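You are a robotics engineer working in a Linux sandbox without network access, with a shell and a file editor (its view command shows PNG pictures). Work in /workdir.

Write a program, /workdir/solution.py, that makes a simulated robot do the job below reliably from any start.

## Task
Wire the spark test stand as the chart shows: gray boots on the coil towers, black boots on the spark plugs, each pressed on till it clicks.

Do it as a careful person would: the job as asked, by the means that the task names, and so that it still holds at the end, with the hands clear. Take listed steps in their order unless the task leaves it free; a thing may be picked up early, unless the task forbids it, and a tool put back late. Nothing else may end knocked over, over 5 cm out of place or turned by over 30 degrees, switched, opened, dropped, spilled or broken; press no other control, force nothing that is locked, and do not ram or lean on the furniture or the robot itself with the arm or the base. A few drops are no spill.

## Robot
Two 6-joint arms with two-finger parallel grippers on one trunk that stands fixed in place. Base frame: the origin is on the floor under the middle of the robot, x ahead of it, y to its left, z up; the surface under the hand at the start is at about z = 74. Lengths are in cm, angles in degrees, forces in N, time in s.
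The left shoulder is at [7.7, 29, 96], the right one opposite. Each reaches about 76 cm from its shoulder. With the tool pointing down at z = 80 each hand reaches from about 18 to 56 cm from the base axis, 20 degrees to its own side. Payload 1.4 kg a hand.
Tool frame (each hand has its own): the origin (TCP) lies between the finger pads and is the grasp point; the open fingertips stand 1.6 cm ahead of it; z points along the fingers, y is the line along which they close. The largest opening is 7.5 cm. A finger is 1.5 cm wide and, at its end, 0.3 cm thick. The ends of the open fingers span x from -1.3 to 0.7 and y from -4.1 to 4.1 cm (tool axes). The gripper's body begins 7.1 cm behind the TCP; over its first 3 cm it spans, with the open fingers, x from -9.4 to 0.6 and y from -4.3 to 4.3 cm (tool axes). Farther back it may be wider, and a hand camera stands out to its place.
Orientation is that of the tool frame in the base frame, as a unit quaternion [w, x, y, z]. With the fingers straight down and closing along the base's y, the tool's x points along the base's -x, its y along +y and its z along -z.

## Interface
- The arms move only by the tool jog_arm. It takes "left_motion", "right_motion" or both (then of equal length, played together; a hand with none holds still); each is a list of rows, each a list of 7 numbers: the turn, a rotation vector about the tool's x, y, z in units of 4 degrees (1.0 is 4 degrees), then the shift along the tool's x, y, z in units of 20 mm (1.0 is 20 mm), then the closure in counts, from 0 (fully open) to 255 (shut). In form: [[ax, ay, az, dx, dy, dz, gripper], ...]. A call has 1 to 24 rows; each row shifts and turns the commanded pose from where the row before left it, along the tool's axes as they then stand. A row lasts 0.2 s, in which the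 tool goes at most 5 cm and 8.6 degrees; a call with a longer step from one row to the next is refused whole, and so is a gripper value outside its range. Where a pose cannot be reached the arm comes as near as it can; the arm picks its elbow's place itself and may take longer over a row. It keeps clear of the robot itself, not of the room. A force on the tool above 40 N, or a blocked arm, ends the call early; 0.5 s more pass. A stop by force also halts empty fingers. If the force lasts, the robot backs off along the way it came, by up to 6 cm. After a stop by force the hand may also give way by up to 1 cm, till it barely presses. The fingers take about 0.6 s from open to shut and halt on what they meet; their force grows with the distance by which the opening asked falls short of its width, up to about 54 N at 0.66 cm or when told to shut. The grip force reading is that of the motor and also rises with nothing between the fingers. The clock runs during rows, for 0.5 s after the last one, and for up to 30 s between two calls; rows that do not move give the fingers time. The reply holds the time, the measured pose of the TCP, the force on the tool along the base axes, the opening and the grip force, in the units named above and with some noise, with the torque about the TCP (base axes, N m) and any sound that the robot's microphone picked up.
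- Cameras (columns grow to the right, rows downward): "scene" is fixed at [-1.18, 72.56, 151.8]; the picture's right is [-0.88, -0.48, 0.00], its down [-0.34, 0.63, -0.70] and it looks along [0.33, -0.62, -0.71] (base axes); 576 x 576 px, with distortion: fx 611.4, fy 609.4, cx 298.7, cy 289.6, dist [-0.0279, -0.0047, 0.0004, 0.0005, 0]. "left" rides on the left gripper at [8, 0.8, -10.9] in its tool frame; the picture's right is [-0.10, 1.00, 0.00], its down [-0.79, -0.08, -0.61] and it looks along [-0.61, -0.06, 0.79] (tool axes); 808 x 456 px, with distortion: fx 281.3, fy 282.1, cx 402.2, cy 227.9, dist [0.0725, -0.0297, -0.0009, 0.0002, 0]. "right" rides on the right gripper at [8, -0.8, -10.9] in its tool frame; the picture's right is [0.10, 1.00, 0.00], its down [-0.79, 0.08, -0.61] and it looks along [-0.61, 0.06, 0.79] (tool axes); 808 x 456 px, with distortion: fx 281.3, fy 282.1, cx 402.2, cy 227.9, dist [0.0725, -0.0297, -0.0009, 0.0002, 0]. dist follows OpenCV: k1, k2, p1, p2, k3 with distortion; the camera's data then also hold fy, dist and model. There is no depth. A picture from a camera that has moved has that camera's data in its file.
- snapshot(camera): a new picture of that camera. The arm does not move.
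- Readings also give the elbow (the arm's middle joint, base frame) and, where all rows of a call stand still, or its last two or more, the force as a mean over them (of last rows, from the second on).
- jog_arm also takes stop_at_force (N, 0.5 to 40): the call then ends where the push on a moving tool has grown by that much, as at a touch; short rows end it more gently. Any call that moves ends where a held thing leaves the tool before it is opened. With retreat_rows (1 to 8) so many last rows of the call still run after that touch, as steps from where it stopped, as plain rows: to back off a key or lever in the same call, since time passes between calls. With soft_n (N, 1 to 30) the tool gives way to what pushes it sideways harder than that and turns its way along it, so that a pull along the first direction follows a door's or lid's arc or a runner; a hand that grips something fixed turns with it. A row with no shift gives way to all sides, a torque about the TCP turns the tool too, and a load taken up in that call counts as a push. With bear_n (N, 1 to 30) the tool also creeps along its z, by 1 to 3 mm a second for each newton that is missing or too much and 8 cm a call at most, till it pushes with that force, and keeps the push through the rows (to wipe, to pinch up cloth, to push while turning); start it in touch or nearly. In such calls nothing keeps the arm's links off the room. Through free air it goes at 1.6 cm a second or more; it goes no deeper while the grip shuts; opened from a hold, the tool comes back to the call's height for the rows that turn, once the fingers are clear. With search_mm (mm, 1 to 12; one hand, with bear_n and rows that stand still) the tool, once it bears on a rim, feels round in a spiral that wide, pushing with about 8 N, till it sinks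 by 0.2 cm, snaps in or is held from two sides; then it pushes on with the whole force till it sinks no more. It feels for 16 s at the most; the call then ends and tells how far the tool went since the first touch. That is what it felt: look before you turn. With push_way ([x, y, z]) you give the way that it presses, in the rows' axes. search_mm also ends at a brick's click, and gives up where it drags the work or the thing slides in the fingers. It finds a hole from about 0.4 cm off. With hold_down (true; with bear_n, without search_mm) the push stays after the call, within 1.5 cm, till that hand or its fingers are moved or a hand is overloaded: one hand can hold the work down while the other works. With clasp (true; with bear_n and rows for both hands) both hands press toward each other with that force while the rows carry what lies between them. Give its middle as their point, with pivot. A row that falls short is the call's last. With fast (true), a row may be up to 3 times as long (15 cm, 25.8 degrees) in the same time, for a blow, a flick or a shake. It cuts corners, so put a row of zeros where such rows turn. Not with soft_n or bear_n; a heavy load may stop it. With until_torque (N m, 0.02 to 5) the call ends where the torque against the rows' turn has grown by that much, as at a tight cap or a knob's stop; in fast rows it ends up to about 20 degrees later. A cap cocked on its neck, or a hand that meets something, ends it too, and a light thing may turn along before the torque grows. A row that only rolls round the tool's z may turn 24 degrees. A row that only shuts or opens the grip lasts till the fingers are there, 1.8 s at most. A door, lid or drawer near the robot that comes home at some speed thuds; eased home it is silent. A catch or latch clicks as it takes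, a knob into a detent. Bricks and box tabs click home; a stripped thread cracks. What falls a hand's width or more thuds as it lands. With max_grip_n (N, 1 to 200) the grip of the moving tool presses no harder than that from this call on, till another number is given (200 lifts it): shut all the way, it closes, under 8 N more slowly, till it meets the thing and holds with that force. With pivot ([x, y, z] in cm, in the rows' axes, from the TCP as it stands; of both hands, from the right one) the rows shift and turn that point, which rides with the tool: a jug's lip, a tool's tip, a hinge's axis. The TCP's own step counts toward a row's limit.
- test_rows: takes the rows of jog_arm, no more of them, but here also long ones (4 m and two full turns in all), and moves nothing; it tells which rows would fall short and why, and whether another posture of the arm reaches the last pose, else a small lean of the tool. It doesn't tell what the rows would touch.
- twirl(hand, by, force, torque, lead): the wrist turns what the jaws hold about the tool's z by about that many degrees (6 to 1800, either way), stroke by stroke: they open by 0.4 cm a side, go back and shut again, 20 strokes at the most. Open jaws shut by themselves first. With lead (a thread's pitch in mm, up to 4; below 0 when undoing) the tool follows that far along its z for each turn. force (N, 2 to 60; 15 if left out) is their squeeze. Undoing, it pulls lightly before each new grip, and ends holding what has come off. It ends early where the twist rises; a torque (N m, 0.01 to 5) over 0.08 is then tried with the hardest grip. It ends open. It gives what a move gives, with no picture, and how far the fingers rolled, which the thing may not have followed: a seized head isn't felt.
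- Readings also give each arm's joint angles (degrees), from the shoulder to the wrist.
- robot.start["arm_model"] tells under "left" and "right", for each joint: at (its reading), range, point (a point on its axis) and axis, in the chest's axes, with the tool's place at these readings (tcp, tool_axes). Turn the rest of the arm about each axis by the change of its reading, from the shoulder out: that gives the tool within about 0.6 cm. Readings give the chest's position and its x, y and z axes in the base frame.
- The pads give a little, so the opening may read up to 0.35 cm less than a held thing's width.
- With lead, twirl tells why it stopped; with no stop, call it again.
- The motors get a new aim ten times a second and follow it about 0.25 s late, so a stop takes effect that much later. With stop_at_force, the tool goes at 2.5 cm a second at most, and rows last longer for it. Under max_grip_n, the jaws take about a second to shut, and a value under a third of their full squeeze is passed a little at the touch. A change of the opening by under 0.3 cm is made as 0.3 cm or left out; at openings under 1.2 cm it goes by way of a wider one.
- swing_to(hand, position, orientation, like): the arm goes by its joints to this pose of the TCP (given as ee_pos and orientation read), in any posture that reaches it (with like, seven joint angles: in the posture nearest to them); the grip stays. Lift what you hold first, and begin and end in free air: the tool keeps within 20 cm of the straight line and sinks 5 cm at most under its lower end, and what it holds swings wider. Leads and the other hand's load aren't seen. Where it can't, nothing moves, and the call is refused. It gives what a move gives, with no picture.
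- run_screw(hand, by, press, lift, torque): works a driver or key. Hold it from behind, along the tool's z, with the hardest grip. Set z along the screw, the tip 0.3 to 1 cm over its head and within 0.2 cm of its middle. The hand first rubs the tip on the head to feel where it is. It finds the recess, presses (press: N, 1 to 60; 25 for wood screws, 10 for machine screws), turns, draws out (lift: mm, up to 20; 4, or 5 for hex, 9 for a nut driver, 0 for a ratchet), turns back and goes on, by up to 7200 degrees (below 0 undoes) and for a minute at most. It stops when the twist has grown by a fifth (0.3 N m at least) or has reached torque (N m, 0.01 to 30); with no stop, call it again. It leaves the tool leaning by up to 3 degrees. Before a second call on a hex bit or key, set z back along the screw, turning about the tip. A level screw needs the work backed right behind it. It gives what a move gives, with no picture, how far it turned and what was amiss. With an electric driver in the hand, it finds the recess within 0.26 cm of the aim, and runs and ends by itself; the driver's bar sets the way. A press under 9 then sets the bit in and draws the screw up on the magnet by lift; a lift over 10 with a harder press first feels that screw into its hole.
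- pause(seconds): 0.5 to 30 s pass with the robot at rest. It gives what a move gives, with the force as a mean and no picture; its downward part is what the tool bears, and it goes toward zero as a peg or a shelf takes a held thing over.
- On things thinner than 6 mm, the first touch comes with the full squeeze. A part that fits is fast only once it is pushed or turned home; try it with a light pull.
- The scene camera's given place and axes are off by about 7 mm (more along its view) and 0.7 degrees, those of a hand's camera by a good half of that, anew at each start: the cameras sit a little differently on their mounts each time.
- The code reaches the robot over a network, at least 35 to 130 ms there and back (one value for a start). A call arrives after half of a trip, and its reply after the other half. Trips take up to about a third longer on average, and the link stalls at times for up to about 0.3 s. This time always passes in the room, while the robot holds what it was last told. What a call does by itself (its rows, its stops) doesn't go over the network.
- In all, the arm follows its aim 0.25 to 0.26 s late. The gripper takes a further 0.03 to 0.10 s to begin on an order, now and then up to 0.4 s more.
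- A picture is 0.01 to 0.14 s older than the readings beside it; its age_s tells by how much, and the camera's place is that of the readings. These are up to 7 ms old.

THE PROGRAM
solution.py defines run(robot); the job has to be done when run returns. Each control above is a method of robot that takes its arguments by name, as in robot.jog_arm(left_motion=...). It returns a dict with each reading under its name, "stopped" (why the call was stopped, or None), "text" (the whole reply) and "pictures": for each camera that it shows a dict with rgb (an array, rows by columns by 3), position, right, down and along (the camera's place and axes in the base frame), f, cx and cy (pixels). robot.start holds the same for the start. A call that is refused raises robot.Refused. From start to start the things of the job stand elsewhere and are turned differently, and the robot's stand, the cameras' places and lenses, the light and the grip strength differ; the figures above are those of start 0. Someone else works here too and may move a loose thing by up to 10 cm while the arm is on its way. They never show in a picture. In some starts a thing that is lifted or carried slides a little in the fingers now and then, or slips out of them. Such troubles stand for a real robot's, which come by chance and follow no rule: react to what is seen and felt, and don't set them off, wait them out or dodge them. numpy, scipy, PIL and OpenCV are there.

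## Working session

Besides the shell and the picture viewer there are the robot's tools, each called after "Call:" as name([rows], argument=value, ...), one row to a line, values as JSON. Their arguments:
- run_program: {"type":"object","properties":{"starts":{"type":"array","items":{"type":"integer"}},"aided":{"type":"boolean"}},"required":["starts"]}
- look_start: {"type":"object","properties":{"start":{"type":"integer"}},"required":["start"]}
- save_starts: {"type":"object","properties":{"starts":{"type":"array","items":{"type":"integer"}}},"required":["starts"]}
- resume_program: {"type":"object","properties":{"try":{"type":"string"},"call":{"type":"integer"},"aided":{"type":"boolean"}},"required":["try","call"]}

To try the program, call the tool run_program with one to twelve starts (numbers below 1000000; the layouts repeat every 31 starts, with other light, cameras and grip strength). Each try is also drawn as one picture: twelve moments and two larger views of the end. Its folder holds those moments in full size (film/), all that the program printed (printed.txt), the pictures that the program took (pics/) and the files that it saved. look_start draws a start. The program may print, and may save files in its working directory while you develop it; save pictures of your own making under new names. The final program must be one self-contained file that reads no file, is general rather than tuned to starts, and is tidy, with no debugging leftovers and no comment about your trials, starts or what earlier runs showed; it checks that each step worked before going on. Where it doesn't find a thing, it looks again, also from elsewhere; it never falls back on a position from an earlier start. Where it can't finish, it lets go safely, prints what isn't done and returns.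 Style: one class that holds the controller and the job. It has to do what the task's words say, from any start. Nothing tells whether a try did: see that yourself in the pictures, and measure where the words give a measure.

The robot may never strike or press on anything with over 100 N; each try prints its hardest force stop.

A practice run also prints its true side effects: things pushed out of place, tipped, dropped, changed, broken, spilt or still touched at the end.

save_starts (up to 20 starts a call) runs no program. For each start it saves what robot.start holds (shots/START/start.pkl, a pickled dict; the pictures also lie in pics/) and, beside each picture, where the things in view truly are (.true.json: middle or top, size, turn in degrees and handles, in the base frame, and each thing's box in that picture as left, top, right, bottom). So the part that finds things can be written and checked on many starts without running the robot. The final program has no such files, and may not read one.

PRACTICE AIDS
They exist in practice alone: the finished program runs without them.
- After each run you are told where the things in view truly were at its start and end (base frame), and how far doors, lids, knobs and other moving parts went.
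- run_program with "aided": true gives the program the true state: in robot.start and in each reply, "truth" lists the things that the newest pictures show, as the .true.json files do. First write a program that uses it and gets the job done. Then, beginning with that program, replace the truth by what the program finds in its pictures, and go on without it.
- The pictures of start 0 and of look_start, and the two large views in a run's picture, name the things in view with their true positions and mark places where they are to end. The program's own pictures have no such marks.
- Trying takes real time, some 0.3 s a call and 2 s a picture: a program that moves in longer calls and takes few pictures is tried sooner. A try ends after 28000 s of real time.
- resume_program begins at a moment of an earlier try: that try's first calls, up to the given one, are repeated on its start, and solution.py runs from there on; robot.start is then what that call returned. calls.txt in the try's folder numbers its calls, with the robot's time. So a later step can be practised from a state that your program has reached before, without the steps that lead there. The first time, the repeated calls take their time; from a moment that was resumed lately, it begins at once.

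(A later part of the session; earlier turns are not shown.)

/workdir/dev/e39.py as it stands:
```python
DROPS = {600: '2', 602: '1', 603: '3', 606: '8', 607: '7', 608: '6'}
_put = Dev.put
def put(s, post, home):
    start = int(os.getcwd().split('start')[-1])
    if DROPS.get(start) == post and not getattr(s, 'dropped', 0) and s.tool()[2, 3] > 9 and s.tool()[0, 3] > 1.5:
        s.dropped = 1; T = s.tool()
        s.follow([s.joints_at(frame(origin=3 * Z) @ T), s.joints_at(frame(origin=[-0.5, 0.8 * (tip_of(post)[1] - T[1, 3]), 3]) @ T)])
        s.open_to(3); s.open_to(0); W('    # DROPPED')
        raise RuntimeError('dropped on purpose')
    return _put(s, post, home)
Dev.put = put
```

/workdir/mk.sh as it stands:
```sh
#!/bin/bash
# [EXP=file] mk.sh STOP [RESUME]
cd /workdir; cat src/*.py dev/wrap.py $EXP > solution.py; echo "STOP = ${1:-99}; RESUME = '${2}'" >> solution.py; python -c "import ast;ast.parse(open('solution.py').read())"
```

```bash
cd /workdir; sed -i "s/start = int(os.getcwd().split('start')\[-1\])/start = int(os.getcwd().split('start')[-1]) if 'start' in os.getcwd() else 0/" dev/e39.py; EXP=dev/e39.py ./mk.sh 99; python dev/smoke.py 23 12 8 31 2>&1 | tail -5 | cut -c1-200
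```

```text
    # LAY (1, 1.3)
    # NOTE c0 look 0 None
== op 3 inspect look 1
    # INSPECT 
[('A', 'A'), ('A', '3'), ('B', 'B'), ('B', '2'), ('C', 'C'), ('C', '1'), ('D', 'D'), ('D', '6'), ('E', 'E'), ('E', '4'), ('F', 'F'), ('F', '7'), ('G', 'G'), ('G', '8'), ('H', 'H'), ('H', '5')]
```

Call:
run_program(starts=[589,610,605,600,602,603,606,607,608,613,615,618])

```text
start 589: the program ran to its end; ended at 1740 s after 1210 calls; force stops 2, the hardest at 42 N; side effects: none; picture: runs/039_start589/film.png
truly, at the start (base frame, cm): red ignition lead middle [35.6, 47.1, 74.8]; gray boot middle [29.0, 37.8, 75.0], turned 159.0 degrees; black boot middle [41.0, 36.8, 75.0], turned -153.0 degrees; red ignition lead middle [23.7, -25.0, 74.5]; gray boot middle [28.2, -15.9, 75.0], turned -18.0 degrees; black boot middle [31.8, -18.2, 74.9], turned 16.0 degrees; red ignition lead middle [33.8, 34.5, 74.5]; gray boot middle [29.6, 25.3, 75.0], turned 8.0 degrees; black boot middle [33.9, 23.9, 74.9], turned 2.0 degrees; red ignition lead middle [34.1, -30.3, 74.8]; gray boot middle [34.5, -20.2, 75.1], turned -85.0 degrees; black boot middle [30.1, -20.6, 76.1], turned -91.0 degrees; red ignition lead middle [42.6, 41.7, 74.5]; gray boot middle [45.4, 32.1, 75.1], turned 102.0 degrees; black boot middle [49.4, 33.7, 74.9], turned -158.0 degrees; red ignition lead middle [44.9, -23.4, 74.5]
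truly, at the end (base frame, cm): red ignition lead middle [29.6, 21.1, 81.9]; gray boot middle [35.6, 19.0, 77.8], turned 86.0 degrees; black boot middle [41.7, 19.0, 84.4], turned 96.0 degrees; red ignition lead middle [30.3, 7.1, 82.9]; gray boot middle [35.8, 7.0, 77.8], turned -110.0 degrees; black boot middle [41.7, 10.9, 84.4], turned 91.0 degrees; red ignition lead middle [29.7, 6.6, 82.6]; gray boot middle [35.7, 10.9, 77.8], turned 51.0 degrees; black boot middle [41.7, 3.1, 84.4], turned 92.0 degrees; red ignition lead middle [29.3, -4.6, 82.4]; gray boot middle [35.8, -1.0, 77.8], turned -145.0 degrees; black boot middle [41.7, -5.1, 84.4], turned 91.0 degrees; red ignition lead middle [29.7, 18.0, 81.7]; gray boot middle [35.8, 23.0, 77.8], turned -105.0 degrees; black boot middle [41.7, 15.0, 84.4], turned 95.0 degrees; red ignition lead middle [29.8, 1.3, 82.3]
move A A: the boot didn't click
All leads are wired.
op 23 t 1740.3 real 3504 16 on

start 610: the program ran to its end; ended at 1739 s after 1136 calls; force stops 0; side effects: none; picture: runs/039_start610/film.png
truly, at the start (base frame, cm): red ignition lead middle [32.3, 44.8, 74.7]; gray boot middle [25.6, 37.0, 75.0], turned 146.0 degrees; black boot middle [30.7, 34.3, 75.0], turned -120.0 degrees; red ignition lead middle [29.1, -26.1, 74.5]; gray boot middle [25.2, -16.8, 75.0], turned 27.0 degrees; black boot middle [29.4, -15.5, 74.9], turned 35.0 degrees; red ignition lead middle [36.2, 41.1, 74.8]; gray boot middle [36.1, 31.0, 75.0], turned -169.0 degrees; black boot middle [39.6, 31.2, 74.9], turned -172.0 degrees; red ignition lead middle [33.5, -15.3, 74.5]; gray boot middle [28.7, -6.4, 75.0], turned 33.0 degrees; black boot middle [32.8, -4.8, 74.9], turned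 41.0 degrees; red ignition lead middle [48.9, 44.6, 74.5]; gray boot middle [47.3, 34.7, 75.0], turned 29.0 degrees; black boot middle [51.7, 34.4, 74.9], turned 110.0 degrees; red ignition lead middle [43.6, -25.3, 74.5]
truly, at the end (base frame, cm): red ignition lead middle [29.6, 18.5, 82.0]; gray boot middle [35.8, 23.0, 77.8], turned 92.0 degrees; black boot middle [41.7, 15.0, 84.4], turned 92.0 degrees; red ignition lead middle [29.4, -0.8, 82.4]; gray boot middle [35.8, 3.0, 77.8], turned -151.0 degrees; black boot middle [41.7, -1.0, 84.4], turned 93.0 degrees; red ignition lead middle [29.6, 20.8, 82.2]; gray boot middle [35.8, 19.0, 77.8], turned 44.0 degrees; black boot middle [41.7, 19.0, 84.4], turned 93.0 degrees; red ignition lead middle [30.2, 7.1, 82.4]; gray boot middle [35.8, 7.0, 77.8], turned -144.0 degrees; black boot middle [41.7, 10.9, 84.4], turned 89.0 degrees; red ignition lead middle [29.5, 6.1, 82.4]; gray boot middle [35.8, 11.0, 77.8], turned -45.0 degrees; black boot middle [41.7, 3.0, 84.4], turned -93.0 degrees; red ignition lead middle [29.3, -4.7, 82.4]
move D 6: the boot didn't click
All leads are wired.
op 23 t 1739.2 real 3490 16 on

start 605: the program ran to its end; ended at 2094 s after 1275 calls; force stops 0; side effects: none; picture: runs/039_start605/film.png
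truly, at the start (base frame, cm): red ignition lead middle [27.8, 46.6, 74.5]; gray boot middle [21.0, 39.2, 75.1], turned 2.0 degrees; black boot middle [22.8, 37.7, 74.9], turned -41.0 degrees; red ignition lead middle [24.5, -31.1, 74.5]; gray boot middle [23.5, -21.0, 75.1], turned 124.0 degrees; black boot middle [28.0, -21.1, 74.9], turned 74.0 degrees; red ignition lead middle [37.1, 41.6, 74.9]; gray boot middle [37.1, 31.9, 75.0], turned -8.0 degrees; black boot middle [39.3, 31.8, 74.9], turned -4.0 degrees; red ignition lead middle [25.7, -18.5, 75.1]; gray boot middle [22.7, -9.1, 75.1], turned 94.0 degrees; black boot middle [27.1, -8.2, 74.9], turned 156.0 degrees; red ignition lead middle [46.4, 35.0, 74.5]; gray boot middle [47.5, 26.7, 75.0], turned 2.0 degrees; black boot middle [51.9, 25.8, 74.9], turned 154.0 degrees; red ignition lead middle [44.2, -22.8, 74.5]
truly, at the end (base frame, cm): red ignition lead middle [24.9, 6.2, 82.0]; gray boot middle [30.8, 11.0, 77.8], turned -90.0 degrees; black boot middle [36.7, 3.1, 84.4], turned 102.0 degrees; red ignition lead middle [24.4, -1.0, 82.2]; gray boot middle [30.8, 3.0, 77.8], turned -161.0 degrees; black boot middle [36.7, -1.0, 84.4], turned 91.0 degrees; red ignition lead middle [24.7, 18.8, 82.5]; gray boot middle [30.8, 23.0, 77.8], turned 90.0 degrees; black boot middle [36.7, 15.0, 84.4], turned 91.0 degrees; red ignition lead middle [24.7, 8.3, 82.1]; gray boot middle [30.8, 7.0, 77.8], turned -100.0 degrees; black boot middle [36.7, 11.0, 84.4], turned 89.0 degrees; red ignition lead middle [24.7, 16.8, 81.1]; gray boot middle [30.8, 19.0, 77.8], turned -91.0 degrees; black boot middle [36.7, 19.0, 84.4], turned -164.0 degrees; red ignition lead middle [24.8, 1.6, 81.9]
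move D D: the fingers didn't get down beside the boot
move A A: the fingers didn't get down beside the boot
All leads are wired.
op 24 t 2093.6 real 4038 16 on

start 600: the program ran to its end; ended at 1810 s after 1166 calls; force stops 0; side effects: none; picture: runs/039_start600/film.png
truly, at the start (base frame, cm): red ignition lead middle [22.0, 54.6, 74.5]; gray boot middle [23.9, 44.7, 75.0], turned 102.0 degrees; black boot middle [28.2, 46.0, 74.9], turned -160.0 degrees; red ignition lead middle [32.4, -3.7, 74.5]; gray boot middle [25.0, 3.2, 75.0], turned 60.0 degrees; black boot middle [27.6, 5.6, 74.9], turned -147.0 degrees; red ignition lead middle [39.6, 63.6, 74.5]; gray boot middle [37.0, 53.9, 75.0], turned 23.0 degrees; black boot middle [41.3, 53.2, 74.9], turned 103.0 degrees; red ignition lead middle [45.3, -3.3, 75.0]; gray boot middle [43.4, 6.2, 75.1], turned -161.0 degrees; black boot middle [45.5, 6.8, 74.9], turned -170.0 degrees; red ignition lead middle [49.9, 63.4, 74.5]; gray boot middle [46.8, 53.8, 75.0], turned 20.0 degrees; black boot middle [51.1, 52.9, 74.9], turned 101.0 degrees; red ignition lead middle [55.1, 0.5, 74.5]
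truly, at the end (base frame, cm): red ignition lead middle [29.7, 26.5, 82.6]; gray boot middle [35.7, 31.0, 77.8], turned -63.0 degrees; black boot middle [41.7, 23.1, 84.4], turned 93.0 degrees; red ignition lead middle [30.3, 27.2, 82.8]; gray boot middle [35.8, 27.0, 77.8], turned 92.0 degrees; black boot middle [41.7, 31.0, 84.4], turned 88.0 degrees; red ignition lead middle [29.3, 40.4, 82.1]; gray boot middle [35.8, 35.0, 77.8], turned 47.0 degrees; black boot middle [41.7, 43.0, 84.4], turned 103.0 degrees; red ignition lead middle [29.8, 21.5, 82.2]; gray boot middle [35.8, 15.0, 77.8], turned -112.0 degrees; black boot middle [41.7, 27.0, 84.4], turned 92.0 degrees; red ignition lead middle [29.7, 41.1, 81.9]; gray boot middle [35.8, 39.0, 77.8], turned -72.0 degrees; black boot middle [41.7, 39.0, 84.4], turned 95.0 degrees; red ignition lead middle [29.4, 19.3, 82.2]
move G G: the fingers didn't get down beside the boot
All leads are wired.
op 23 t 1810.3 real 3511 16 on

start 602: the program ran to its end; ended at 1769 s after 1163 calls; force stops 5, the hardest at 40 N; side effects: none; picture: runs/039_start602/film.png
truly, at the start (base frame, cm): red ignition lead middle [21.7, 33.8, 74.5]; gray boot middle [23.5, 23.9, 75.0], turned -166.0 degrees; black boot middle [27.8, 25.2, 74.9], turned -159.0 degrees; red ignition lead middle [26.9, -30.1, 74.8]; gray boot middle [22.7, -21.0, 75.1], turned -119.0 degrees; black boot middle [19.7, -22.4, 74.9], turned -119.0 degrees; red ignition lead middle [36.5, 42.4, 74.5]; gray boot middle [35.5, 32.4, 75.0], turned 32.0 degrees; black boot middle [39.9, 32.4, 74.9], turned 113.0 degrees; red ignition lead middle [33.8, -26.1, 74.5]; gray boot middle [33.0, -16.0, 75.0], turned 18.0 degrees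; black boot middle [37.5, -16.3, 74.9], turned 115.0 degrees; red ignition lead middle [50.4, 45.0, 74.5]; gray boot middle [46.5, 35.7, 75.0], turned 16.0 degrees; black boot middle [50.8, 34.4, 74.9], turned 96.0 degrees; red ignition lead middle [48.8, -14.3, 74.7]
truly, at the end (base frame, cm): red ignition lead middle [29.7, 6.5, 82.5]; gray boot middle [35.8, 11.0, 77.8], turned 40.0 degrees; black boot middle [41.7, 3.0, 84.4], turned 90.0 degrees; red ignition lead middle [29.3, -4.2, 82.8]; gray boot middle [35.8, -1.0, 77.8], turned -141.0 degrees; black boot middle [41.7, -5.0, 84.4], turned 89.0 degrees; red ignition lead middle [29.2, 20.2, 82.3]; gray boot middle [35.8, 15.0, 77.8], turned -63.0 degrees; black boot middle [41.7, 23.0, 84.4], turned -90.0 degrees; red ignition lead middle [29.4, -0.5, 82.5]; gray boot middle [35.8, 3.0, 77.8], turned -162.0 degrees; black boot middle [41.7, -1.0, 84.4], turned 90.0 degrees; red ignition lead middle [29.6, 20.8, 82.2]; gray boot middle [35.8, 19.0, 77.8], turned -73.0 degrees; black boot middle [41.7, 19.0, 84.4], turned 95.0 degrees; red ignition lead middle [29.8, 1.2, 82.5]
move C 1: dropped on purpose
move H H: the arm was stopped on its way
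All leads are wired.
op 24 t 1768.8 real 3576 16 on

start 603: the program ran to its end; ended at 2057 s after 930 calls; force stops 0; side effects: none; picture: runs/039_start603/film.png
truly, at the start (base frame, cm): red ignition lead middle [29.9, 33.4, 74.8]; gray boot middle [24.7, 24.7, 75.1], turned 13.0 degrees; black boot middle [28.8, 23.0, 74.9], turned -17.0 degrees; red ignition lead middle [31.4, -13.5, 74.5]; gray boot middle [25.7, -5.1, 75.0], turned 39.0 degrees; black boot middle [29.6, -3.0, 74.9], turned 47.0 degrees; red ignition lead middle [32.7, 42.8, 74.5]; gray boot middle [30.5, 32.9, 75.1], turned 39.0 degrees; black boot middle [34.9, 32.4, 74.9], turned 28.0 degrees; red ignition lead middle [39.6, -29.4, 74.5]; gray boot middle [37.7, -19.5, 75.0], turned 16.0 degrees; black boot middle [42.1, -19.1, 74.9], turned 24.0 degrees; red ignition lead middle [54.5, 33.2, 75.4]; gray boot middle [57.1, 23.4, 75.1], turned -169.0 degrees; black boot middle [61.2, 25.2, 74.9], turned -150.0 degrees; red ignition lead middle [47.8, -25.8, 74.5]
truly, at the end (base frame, cm): red ignition lead middle [26.0, 12.8, 75.9]; gray boot middle [35.8, 11.0, 77.8], turned -76.0 degrees; black boot middle [35.8, 13.1, 77.9], turned 144.0 degrees; red ignition lead middle [29.6, 9.2, 82.9]; gray boot middle [35.8, 7.0, 77.8], turned -157.0 degrees; black boot middle [41.7, 11.0, 84.4], turned 91.0 degrees; red ignition lead middle [29.2, 20.4, 81.9]; gray boot middle [35.8, 15.0, 77.8], turned -131.0 degrees; black boot middle [41.7, 23.0, 84.4], turned 98.0 degrees; red ignition lead middle [29.4, -1.1, 81.6]; gray boot middle [35.8, 3.0, 77.8], turned -101.0 degrees; black boot middle [41.7, -1.0, 84.4], turned 87.0 degrees; red ignition lead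 middle [29.8, 21.7, 81.7]; gray boot middle [35.7, 19.0, 77.8], turned -111.0 degrees; black boot middle [41.7, 19.0, 84.4], turned 97.0 degrees; red ignition lead middle [29.3, -5.1, 81.7]
move D 3: dropped on purpose
move D 3: the hand can't get at the black boot
move D 3: the hand can't get at the black boot
move D 3: the hand can't get at the black boot
move D 3: the hand can't get at the black boot
move D 3: the hand can't get at the black boot
move D 6: the hand can't get at the black boot
move D 6: the hand can't get at the black boot
move D 6: the hand can't get at the black boot
move D 6: the hand can't get at the black boot
move D 6: the hand can't get at the black boot
move D 6: the hand can't get at the black boot
op 29 t 2057.2 real 4143 13 on

start 606: the program ran to its end; ended at 2160 s after 1133 calls; force stops 0; side effects: none; picture: runs/039_start606/film.png
truly, at the start (base frame, cm): red ignition lead middle [33.9, 48.6, 74.5]; gray boot middle [33.9, 38.5, 75.0], turned 38.0 degrees; black boot middle [38.3, 39.0, 74.9], turned 158.0 degrees; red ignition lead middle [30.2, -14.4, 74.5]; gray boot middle [28.5, -4.3, 75.0], turned 81.0 degrees; black boot middle [32.9, -4.3, 74.9], turned 173.0 degrees; red ignition lead middle [37.8, 32.3, 74.6]; gray boot middle [33.0, 23.6, 75.0], turned 18.0 degrees; black boot middle [37.4, 24.1, 74.9], turned 21.0 degrees; red ignition lead middle [32.6, -22.7, 74.8]; gray boot middle [30.7, -12.5, 75.2], turned -163.0 degrees; black boot middle [37.7, -13.0, 74.9], turned 165.0 degrees; red ignition lead middle [51.9, 45.6, 74.5]; gray boot middle [48.8, 36.0, 75.0], turned 20.0 degrees; black boot middle [53.1, 35.1, 74.9], turned 101.0 degrees; red ignition lead middle [59.8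, -20.8, 74.5]
truly, at the end (base frame, cm): red ignition lead middle [34.3, 20.3, 82.3]; gray boot middle [40.8, 15.0, 77.9], turned -25.0 degrees; black boot middle [46.7, 23.0, 84.4], turned 91.0 degrees; red ignition lead middle [35.2, -0.3, 83.1]; gray boot middle [40.8, 3.0, 77.8], turned 75.0 degrees; black boot middle [46.7, -1.0, 84.4], turned 88.0 degrees; red ignition lead middle [40.1, 11.3, 81.6]; gray boot middle [40.8, 11.0, 77.8], turned -146.0 degrees; black boot middle [46.7, 3.0, 84.4], turned 91.0 degrees; red ignition lead middle [34.7, 9.4, 82.7]; gray boot middle [40.8, 7.0, 77.8], turned 165.0 degrees; black boot middle [46.7, 11.0, 84.3], turned 88.0 degrees; red ignition lead middle [34.6, 21.1, 82.0]; gray boot middle [40.8, 19.0, 77.8], turned -56.0 degrees; black boot middle [46.7, 19.0, 84.4], turned 92.0 degrees; red ignition lead middle [35.2, 0.4, 83.9]
move G 8: dropped on purpose
move G 8: the black boot wasn't found
move G 8: the black boot wasn't found
move G 8: the black boot wasn't found
move G 8: the black boot wasn't found
move G 8: the black boot wasn't found
All leads are wired.
op 28 t 2160.2 real 4501 16 on

start 607: the program ran to its end; ended at 2330 s after 1174 calls; force stops 0; side effects: none; picture: runs/039_start607/film.png
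truly, at the start (base frame, cm): red ignition lead middle [26.5, 37.0, 74.5]; gray boot middle [23.3, 27.4, 75.0], turned 20.0 degrees; black boot middle [27.6, 26.5, 74.9], turned 101.0 degrees; red ignition lead middle [32.9, -32.0, 74.5]; gray boot middle [28.3, -22.9, 75.0], turned 48.0 degrees; black boot middle [31.7, -21.7, 74.9], turned -161.0 degrees; red ignition lead middle [34.5, 24.1, 74.5]; gray boot middle [27.6, 16.7, 75.0], turned -5.0 degrees; black boot middle [31.2, 14.0, 74.9], turned 76.0 degrees; red ignition lead middle [46.3, -35.8, 75.0]; gray boot middle [45.0, -26.1, 75.8], turned -15.0 degrees; black boot middle [43.2, -25.9, 74.8], turned 6.0 degrees; red ignition lead middle [52.4, 35.2, 74.5]; gray boot middle [46.0, 27.3, 75.0], turned 2.0 degrees; black boot middle [49.7, 24.9, 74.9], turned 2.0 degrees; red ignition lead middle [48.6, -34.0, 75.1]
truly, at the end (base frame, cm): red ignition lead middle [29.3, 10.3, 82.4]; gray boot middle [35.8, 5.0, 77.8], turned -2.0 degrees; black boot middle [41.7, 13.0, 84.4], turned 94.0 degrees; red ignition lead middle [30.3, -3.1, 82.3]; gray boot middle [35.8, -3.0, 77.8], turned 37.0 degrees; black boot middle [41.7, 1.0, 84.4], turned 88.0 degrees; red ignition lead middle [29.8, -3.7, 82.0]; gray boot middle [35.8, 0.9, 77.8], turned -51.0 degrees; black boot middle [41.6, -7.0, 84.3], turned 122.0 degrees; red ignition lead middle [29.4, -15.0, 82.1]; gray boot middle [35.8, -11.0, 77.8], turned 91.0 degrees; black boot middle [41.7, -15.0, 84.4], turned 89.0 degrees; red ignition lead middle [29.7, 8.0, 81.9]; gray boot middle [35.8, 13.0, 77.8], turned -22.0 degrees; black boot middle [41.7, 5.0, 84.4], turned 95.0 degrees; red ignition lead middle [30.2, -8.1, 81.2]
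move F 7: dropped on purpose
move F 7: the hand can't get at the black boot
move F 7: the hand can't get at the black boot
move F 7: the hand can't get at the black boot
move F 7: the hand can't get at the black boot
move F 7: the hand can't get at the black boot
move F 7: the fingers didn't get down beside the boot
move F 7: the fingers didn't shut on the boot alone
Not done: the black boot of lead F on 7.
op 29 t 2329.7 real 4505 15 on

start 608: the program ran to its end; ended at 2427 s after 1131 calls; force stops 0; side effects: none; picture: runs/039_start608/film.png
truly, at the start (base frame, cm): red ignition lead middle [25.8, 24.1, 74.5]; gray boot middle [22.8, 14.5, 75.0], turned 21.0 degrees; black boot middle [27.1, 13.6, 74.9], turned 101.0 degrees; red ignition lead middle [23.8, -34.4, 74.5]; gray boot middle [24.2, -24.3, 75.0], turned 2.0 degrees; black boot middle [28.6, -25.0, 74.9], turned 10.0 degrees; red ignition lead middle [38.9, 22.2, 74.5]; gray boot middle [37.2, 12.3, 75.0], turned 29.0 degrees; black boot middle [41.7, 12.0, 74.9], turned 109.0 degrees; red ignition lead middle [32.9, -46.4, 74.5]; gray boot middle [36.5, -37.0, 75.0], turned -16.0 degrees; black boot middle [40.4, -39.0, 74.9], turned -8.0 degrees; red ignition lead middle [56.4, 11.8, 74.5]; gray boot middle [52.6, 3.9, 75.0], turned -26.0 degrees; black boot middle [55.9, 1.0, 74.9], turned 119.0 degrees; red ignition lead middle [58.6, -36.3, 74.5]
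truly, at the end (base frame, cm): red ignition lead middle [29.2, 0.5, 82.0]; gray boot middle [35.7, -5.0, 77.8], turned 30.0 degrees; black boot middle [41.7, 3.0, 84.4], turned 93.0 degrees; red ignition lead middle [29.6, -12.2, 82.6]; gray boot middle [35.8, -13.0, 77.8], turned 119.0 degrees; black boot middle [41.6, -9.1, 84.4], turned 93.0 degrees; red ignition lead middle [25.8, -8.2, 75.6]; gray boot middle [35.7, -9.1, 77.8], turned 117.0 degrees; black boot middle [35.9, -6.4, 75.7], turned 99.0 degrees; red ignition lead middle [29.4, -20.9, 82.1]; gray boot middle [35.8, -17.0, 77.8], turned 150.0 degrees; black boot middle [41.7, -21.0, 84.4], turned 90.0 degrees; red ignition lead middle [30.3, -3.1, 79.9]; gray boot middle [35.7, 3.0, 77.8], turned -70.0 degrees; black boot middle [41.7, -5.0, 84.4], turned 94.0 degrees; red ignition lead middle [30.0, -18.0, 81.2]
move D 6: dropped on purpose
move D 6: the hand can't get at the black boot
move D 6: the fingers didn't shut on the boot alone
move D 6: the hand can't get at the black boot
move D 6: the hand can't get at the black boot
move D 6: the hand can't get at the black boot
move D 6: the hand can't get at the black boot
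move D 6: the hand can't get at the black boot
Not done: the black boot of lead D on 6.
op 29 t 2426.5 real 4838 15 on

start 613: the program ran to its end; ended at 1700 s after 1100 calls; force stops 0; side effects: none; picture: runs/039_start613/film.png
truly, at the start (base frame, cm): red ignition lead middle [33.8, 36.4, 74.5]; gray boot middle [26.5, 29.4, 75.0], turned 1.0 degrees; black boot middle [30.0, 26.6, 74.9], turned -16.0 degrees; red ignition lead middle [28.4, -26.6, 74.5]; gray boot middle [25.8, -16.9, 75.0], turned 20.0 degrees; black boot middle [30.2, -16.2, 74.9], turned 27.0 degrees; red ignition lead middle [41.1, 49.3, 74.5]; gray boot middle [35.7, 40.6, 75.2], turned -23.0 degrees; black boot middle [40.9, 38.6, 74.9], turned 165.0 degrees; red ignition lead middle [39.8, -27.2, 74.5]; gray boot middle [36.7, -17.5, 75.0], turned 23.0 degrees; black boot middle [41.0, -16.6, 74.9], turned 30.0 degrees; red ignition lead middle [51.2, 43.1, 74.5]; gray boot middle [46.3, 34.3, 75.0], turned 10.0 degrees; black boot middle [50.4, 32.6, 74.9], turned -16.0 degrees; red ignition lead middle [47.1, -23.2, 74.5]
truly, at the end (base frame, cm): red ignition lead middle [29.7, 21.2, 81.9]; gray boot middle [35.8, 19.0, 77.8], turned 111.0 degrees; black boot middle [41.7, 19.0, 84.4], turned 123.0 degrees; red ignition lead middle [29.7, 8.7, 82.7]; gray boot middle [35.8, 7.0, 77.8], turned -170.0 degrees; black boot middle [41.7, 11.0, 84.4], turned 90.0 degrees; red ignition lead middle [29.6, 18.2, 81.7]; gray boot middle [35.8, 23.0, 77.8], turned 135.0 degrees; black boot middle [41.7, 15.0, 84.4], turned 95.0 degrees; red ignition lead middle [29.4, -0.9, 82.2]; gray boot middle [35.8, 3.0, 77.8], turned 156.0 degrees; black boot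 middle [41.7, -1.0, 84.4], turned 88.0 degrees; red ignition lead middle [29.3, 20.4, 82.1]; gray boot middle [35.8, 15.0, 77.8], turned -64.0 degrees; black boot middle [41.7, 23.0, 84.3], turned 104.0 degrees; red ignition lead middle [29.4, -4.8, 82.2]
All leads are wired.
op 22 t 1699.7 real 3538 16 on

start 615: the program ran to its end; ended at 1806 s after 1227 calls; force stops 2, the hardest at 40 N; side effects: none; picture: runs/039_start615/film.png
truly, at the start (base frame, cm): red ignition lead middle [26.4, 30.0, 74.5]; gray boot middle [28.5, 20.2, 75.0], turned 51.0 degrees; black boot middle [32.7, 21.6, 74.9], turned 26.0 degrees; red ignition lead middle [26.4, -43.2, 74.5]; gray boot middle [28.3, -33.3, 75.0], turned -6.0 degrees; black boot middle [32.5, -34.6, 74.9], turned 2.0 degrees; red ignition lead middle [32.9, 17.4, 75.0]; gray boot middle [26.6, 10.4, 75.1], turned 110.0 degrees; black boot middle [31.0, 10.6, 74.9], turned -169.0 degrees; red ignition lead middle [38.6, -44.0, 74.5]; gray boot middle [37.4, -33.9, 75.0], turned 12.0 degrees; black boot middle [41.9, -33.9, 74.9], turned 19.0 degrees; red ignition lead middle [55.1, 21.0, 74.5]; gray boot middle [51.8, 11.4, 75.0], turned 31.0 degrees; black boot middle [58.2, 10.6, 74.9], turned 175.0 degrees; red ignition lead middle [50.5, -42.1, 74.5]
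truly, at the end (base frame, cm): red ignition lead middle [29.6, 3.0, 81.6]; gray boot middle [35.8, 8.0, 77.8], turned 126.0 degrees; black boot middle [41.7, 0.0, 84.4], turned 96.0 degrees; red ignition lead middle [29.6, -5.8, 82.9]; gray boot middle [35.8, -8.0, 77.8], turned -117.0 degrees; black boot middle [41.7, -4.0, 84.4], turned 92.0 degrees; red ignition lead middle [35.5, -5.4, 81.1]; gray boot middle [35.8, -4.0, 77.8], turned 90.0 degrees; black boot middle [41.7, -12.0, 84.4], turned 90.0 degrees; red ignition lead middle [29.4, -16.0, 82.0]; gray boot middle [35.8, -12.0, 77.8], turned -175.0 degrees; black boot middle [41.7, -16.0, 84.4], turned 88.0 degrees; red ignition lead middle [29.4, 5.2, 81.4]; gray boot middle [35.8, 4.0, 77.8], turned -14.0 degrees; black boot middle [41.7, 4.0, 84.3], turned 164.0 degrees; red ignition lead middle [29.3, -19.9, 81.9]
move C C: the boot didn't click
move C C: the boot has come off C
move C C: the boot has turned in the fingers
All leads are wired.
op 25 t 1806.3 real 3763 16 on

start 618: the program ran to its end; ended at 1513 s after 1009 calls; force stops 0; side effects: none; picture: runs/039_start618/film.png
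truly, at the start (base frame, cm): red ignition lead middle [22.1, 36.3, 74.5]; gray boot middle [23.9, 26.4, 75.0], turned 77.0 degrees; black boot middle [28.1, 27.6, 74.9], turned -160.0 degrees; red ignition lead middle [34.3, -29.4, 74.5]; gray boot middle [27.1, -22.3, 75.0], turned 54.0 degrees; black boot middle [30.4, -19.5, 74.9], turned 50.0 degrees; red ignition lead middle [31.1, 24.3, 74.5]; gray boot middle [28.4, 14.3, 75.0], turned 25.0 degrees; black boot middle [32.6, 15.3, 74.9], turned -160.0 degrees; red ignition lead middle [40.0, -37.6, 74.8]; gray boot middle [40.0, -27.7, 75.2], turned -169.0 degrees; black boot middle [42.5, -27.5, 74.9], turned 177.0 degrees; red ignition lead middle [45.3, 33.0, 74.5]; gray boot middle [42.1, 23.5, 75.0], turned 20.0 degrees; black boot middle [46.4, 22.5, 74.9], turned 100.0 degrees; red ignition lead middle [47.9, -37.1, 74.5]
truly, at the end (base frame, cm): red ignition lead middle [29.3, 10.4, 82.2]; gray boot middle [35.8, 5.0, 77.8], turned -90.0 degrees; black boot middle [41.7, 13.0, 84.4], turned 93.0 degrees; red ignition lead middle [29.3, -14.9, 82.0]; gray boot middle [35.8, -11.0, 77.8], turned -165.0 degrees; black boot middle [41.7, -15.0, 84.4], turned 87.0 degrees; red ignition lead middle [32.0, 0.6, 82.6]; gray boot middle [35.7, 1.0, 77.8], turned 31.0 degrees; black boot middle [41.7, -7.0, 84.4], turned 95.0 degrees; red ignition lead middle [29.4, -11.0, 82.2]; gray boot middle [35.8, -7.0, 77.8], turned -158.0 degrees; black boot middle [41.7, -11.0, 84.4], turned 89.0 degrees; red ignition lead middle [29.7, 11.1, 81.9]; gray boot middle [35.8, 9.0, 77.8], turned 14.0 degrees; black boot middle [41.7, 9.0, 84.4], turned 94.0 degrees; red ignition lead middle [29.6, -0.1, 82.4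]
All leads are wired.
op 22 t 1512.8 real 3115 16 on
```

```bash
cd /workdir; for s in 603 607 608 606; do echo "--- $s"; grep -n "== op\|#\|plan b\|loose" runs/039_start$s/log.txt | grep -A14 "DROPPED" | cut -c1-260; done
```

```text
--- 603
535:    # DROPPED
536:    # NOTE c423 look 92 dropped on purpose
539:== op 10 D->3 c426 t651 real 1319
544:    loose b[1.04 3.09 0.9 ] yaw-15 up1 m0.67
551:    loose b[  9.79 -19.99   5.43] yaw77 up-6 m1.04; b[-2.15 22.45  0.66] yaw22 up-2 m1.00; g[  0.43 -25.94   3.3 ] yaw84 up-3 m0.98; g[  8.44 -22.52   3.35] yaw77 up-3 m0.96; g[-10.55 -13.69   1.75] yaw112 up1 m0.91; g[ 13.55 -21.47   5.83] yaw87 up-3 m0.8
552:    # BLACK look 97 b[-0.5   3.94  3.63] yaw-9 up4 m0.85
553:    plan b[-0.5   3.94  3.63] yaw-9 up4 m0.85 -> left cost 12.62 grip [1.92 0.   0.9 ] y-0 l0 p17 cpu 0.7
554:    # NOTE c436 look 97 the hand can't get at the black boot
555:== op 11 D->3 c436 t705 real 1457
560:    loose g[-2.35  5.73  1.14] yaw-85 up4 m0.08; g[7.19 5.5  0.99] yaw-91 up0 m-0.16
567:    loose g[-10.54 -14.14   0.99] yaw112 up-6 m1.02; b[  9.51 -19.77   5.66] yaw80 up-4 m1.01; b[-2.16 22.43  0.69] yaw22 up-2 m1.00; g[ 13.11 -21.32   5.81] yaw96 up-3 m0.92; g[-10.6  -13.59   2.21] yaw112 up0 m0.90; g[  8.4  -22.42   3.38] yaw77 up-3 m0.
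568:    # BLACK look 102 b[-0.55  4.    4.11] yaw-6 up12 m0.89
569:    plan b[-0.55  4.    4.11] yaw-6 up12 m0.89 -> left cost 10.15 grip [3.17 0.12 1.  ] y-0 l-7 p-4 cpu 0.6
570:    # NOTE c446 look 102 the hand can't get at the black boot
571:== op 12 D->3 c446 t769 real 1577
--- 607
1142:    # DROPPED
1143:    # NOTE c935 look 203 dropped on purpose
1144:== op 19 F->7 c936 t1486 real 2889
1149:    loose b[ -1.58 -21.74   0.78] yaw-18 up-1 m0.96; g[-4.98  7.37  0.95] yaw11 up-1 m0.66; g[ -2.17 -11.95   1.01] yaw-99 up-1 m0.60
1156:    loose b[ -1.59 -21.82   0.76] yaw-18 up-1 m1.00; b[-0.11 -8.57  3.51] yaw7 up-2 m0.81; b[-0.68 -8.88  5.78] yaw9 up9 m0.72; g[ 4.92 11.48  3.67] yaw74 up4 m0.64; g[-1.1  -2.57  1.13] yaw-84 up1 m0.61; g[ 6.22 11.3   3.44] yaw72 up-2 m0.52; b[ 9.74 13.
1157:    # BLACK look 208 b[-0.11 -8.57  3.51] yaw7 up-2 m0.81
1158:    plan b[-0.11 -8.57  3.51] yaw7 up-2 m0.81 -> right cost 12.25 grip [ 1.55 -0.3   0.48] y-0 l32 p45 cpu 1.0
1159:    # NOTE c946 look 208 the hand can't get at the black boot
1160:== op 20 F->7 c946 t1541 real 3052
1165:    loose b[ -1.58 -21.74   0.78] yaw-18 up-1 m0.97
1172:    loose b[ -1.57 -21.83   0.75] yaw-18 up-2 m0.95; b[ 0.1  -8.17  3.25] yaw8 up1 m0.79; b[-0.89 -9.06  6.17] yaw10 up6 m0.78; g[-0.9   6.93  3.58] yaw-77 up0 m0.63; g[1.98 5.74 3.35] yaw-58 up-5 m0.59; g[ 6.25 11.54  3.54] yaw76 up1 m0.47; g[-4.56 13.79
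1173:    # BLACK look 213 b[ 0.1  -8.17  3.25] yaw8 up1 m0.79
1174:    plan b[ 0.1  -8.17  3.25] yaw8 up1 m0.79 -> right cost 15.01 grip [2.71 0.12 0.97] y-0 l-7 p5 cpu 0.5
1175:    # NOTE c956 look 213 the hand can't get at the black boot
1176:== op 21 F->7 c956 t1620 real 3214
--- 608
1106:    # DROPPED
1107:    # NOTE c924 look 187 dropped on purpose
1108:== op 20 D->6 c925 t1379 real 2787
1114:    loose g[6.17 6.04 1.04] yaw-62 up2 m0.73; b[ -0.66 -20.49   0.84] yaw-69 up-1 m0.64; g[ 5.96 11.44  1.13] yaw73 up1 m0.61; b[1.16 3.07 0.95] yaw-18 up2 m0.61; g[-1.28 12.02  1.05] yaw74 up0 m0.42; g[8.04 5.56 1.05] yaw-124 up0 m-0.19
1121:    loose b[-2.68 21.11  0.8 ] yaw16 up1 m1.04; b[-0.33  4.11  3.44] yaw-9 up3 m0.83; b[-1.02  4.31  4.98] yaw-11 up5 m0.80; g[-18.53 -13.13   3.52] yaw-130 up2 m0.66; g[-18.14 -10.18   6.11] yaw-140 up2 m0.62; b[  4.35 -10.99   3.2 ] yaw94 up-3 m0.62; g[
1122:    # BLACK look 192 b[-0.33  4.11  3.44] yaw-9 up3 m0.83
1123:    plan b[-0.33  4.11  3.44] yaw-9 up3 m0.83 -> left cost 15.33 grip [ 2.   -0.18  0.72] y-0 l14 p32 cpu 1.7
1124:    # NOTE c936 look 192 the hand can't get at the black boot
1125:== op 21 D->6 c937 t1487 real 3021
1130:    loose g[6.15 5.95 1.05] yaw-66 up1 m0.75; g[ 7.07 11.19  1.04] yaw69 up-0 m0.68; g[-1.08 11.75  0.92] yaw61 up-1 m0.41
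1137:    loose b[-2.7  21.09  0.83] yaw16 up1 m1.04; b[-1.45  4.64  6.08] yaw-9 up7 m0.83; b[-0.43  3.94  3.2 ] yaw-13 up-3 m0.80; b[  4.2  -10.93   3.3 ] yaw93 up-2 m0.71; g[-18.23  -9.91   6.12] yaw-146 up2 m0.65; g[  2.56 -15.01   6.07] yaw-48 up1 m0.64; g[
1138:    # BLACK look 197 b[-1.45  4.64  6.08] yaw-9 up7 m0.83
1139:    plan b[-1.45  4.64  6.08] yaw-9 up7 m0.83 -> left cost 0.51 grip [ 2.   -0.09  0.74] y0 l7 p32 cpu 1.3
1140:    plan b[-1.45  4.64  6.08] yaw-9 up7 m0.83 -> left cost 0.51 grip [ 2.   -0.09  0.74] y0 l7 p32 cpu 1.4
1143:    plan b[-1.4   4.29  4.91] yaw-7 up14 m0.88 -> left cost 3.84 grip [ 2.07 -0.3   0.74] y-0 l22 p27 cpu 0.6
--- 606
1013:    # DROPPED
1014:    # NOTE c821 look 179 dropped on purpose
1017:== op 18 G->8 c824 t1219 real 2627
1022:    loose b[ -3.19 -23.51   0.85] yaw-29 up-1 m1.04; g[7.49 4.95 0.78] yaw-55 up-3 m0.68
1029:    loose b[ -3.14 -23.54   0.73] yaw-29 up-1 m1.04; g[-0.08 14.18  3.35] yaw161 up-2 m0.67; b[ -5.32 -19.56   5.8 ] yaw-32 up-1 m0.19; b[ -4.26 -23.27   5.86] yaw-32 up1 m-0.34
1036:    loose b[ -3.2  -23.48   0.91] yaw-29 up-2 m1.04; g[5.17 6.57 3.41] yaw89 up-1 m0.58; g[6.34 9.97 0.91] yaw-63 up-3 m0.46; g[-0.01  5.37  3.38] yaw138 up-1 m-0.06; b[ -4.26 -20.19   5.82] yaw-30 up-0 m-0.06; g[-1.47 10.31  3.54] yaw88 up0 m-0.18; b[ -4
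1037:    # NOTE c840 look 187 the black boot wasn't found
1038:== op 19 G->8 c840 t1329 real 2862
1043:    loose b[ -3.2  -23.51   0.86] yaw-29 up-1 m1.04; g[7.44 4.94 0.82] yaw-56 up-3 m0.66; g[5.95 9.93 1.01] yaw73 up1 m0.62
1050:    loose b[ -3.13 -23.52   0.76] yaw-29 up-2 m1.04; g[ 3.49 11.3   6.01] yaw49 up-1 m0.63; g[ 2.1  18.18  0.71] yaw173 up-7 m0.60; g[-3.59  7.92  3.49] yaw10 up-0 m0.04; b[ -5.25 -19.65   5.75] yaw-31 up-0 m-0.03; b[ -4.24 -23.27   5.86] yaw-32 up1 m-0.3
1057:    loose b[ -3.21 -23.47   0.9 ] yaw-29 up-2 m1.04; g[3.15 7.86 1.18] yaw96 up3 m0.62; g[ -3.96 -17.06   6.06] yaw-42 up1 m0.47; b[ -4.24 -20.19   5.84] yaw-31 up0 m0.21; g[ 1.17 11.12  3.46] yaw84 up-3 m-0.31
1058:    # NOTE c856 look 195 the black boot wasn't found
1059:== op 20 G->8 c856 t1445 real 3116
1064:    loose b[ -3.19 -23.51   0.84] yaw-29 up-1 m1.04
1071:    loose b[ -3.14 -23.52   0.74] yaw-29 up-1 m1.04; g[ 3.47 11.29  6.  ] yaw48 up-1 m0.60; b[ -5.1  -19.26   5.96] yaw-23 up3 m0.09; g[-2.42  9.38  1.04] yaw10 up0 m-0.01; b[ -4.26 -23.31   5.91] yaw-33 up2 m-0.34
```

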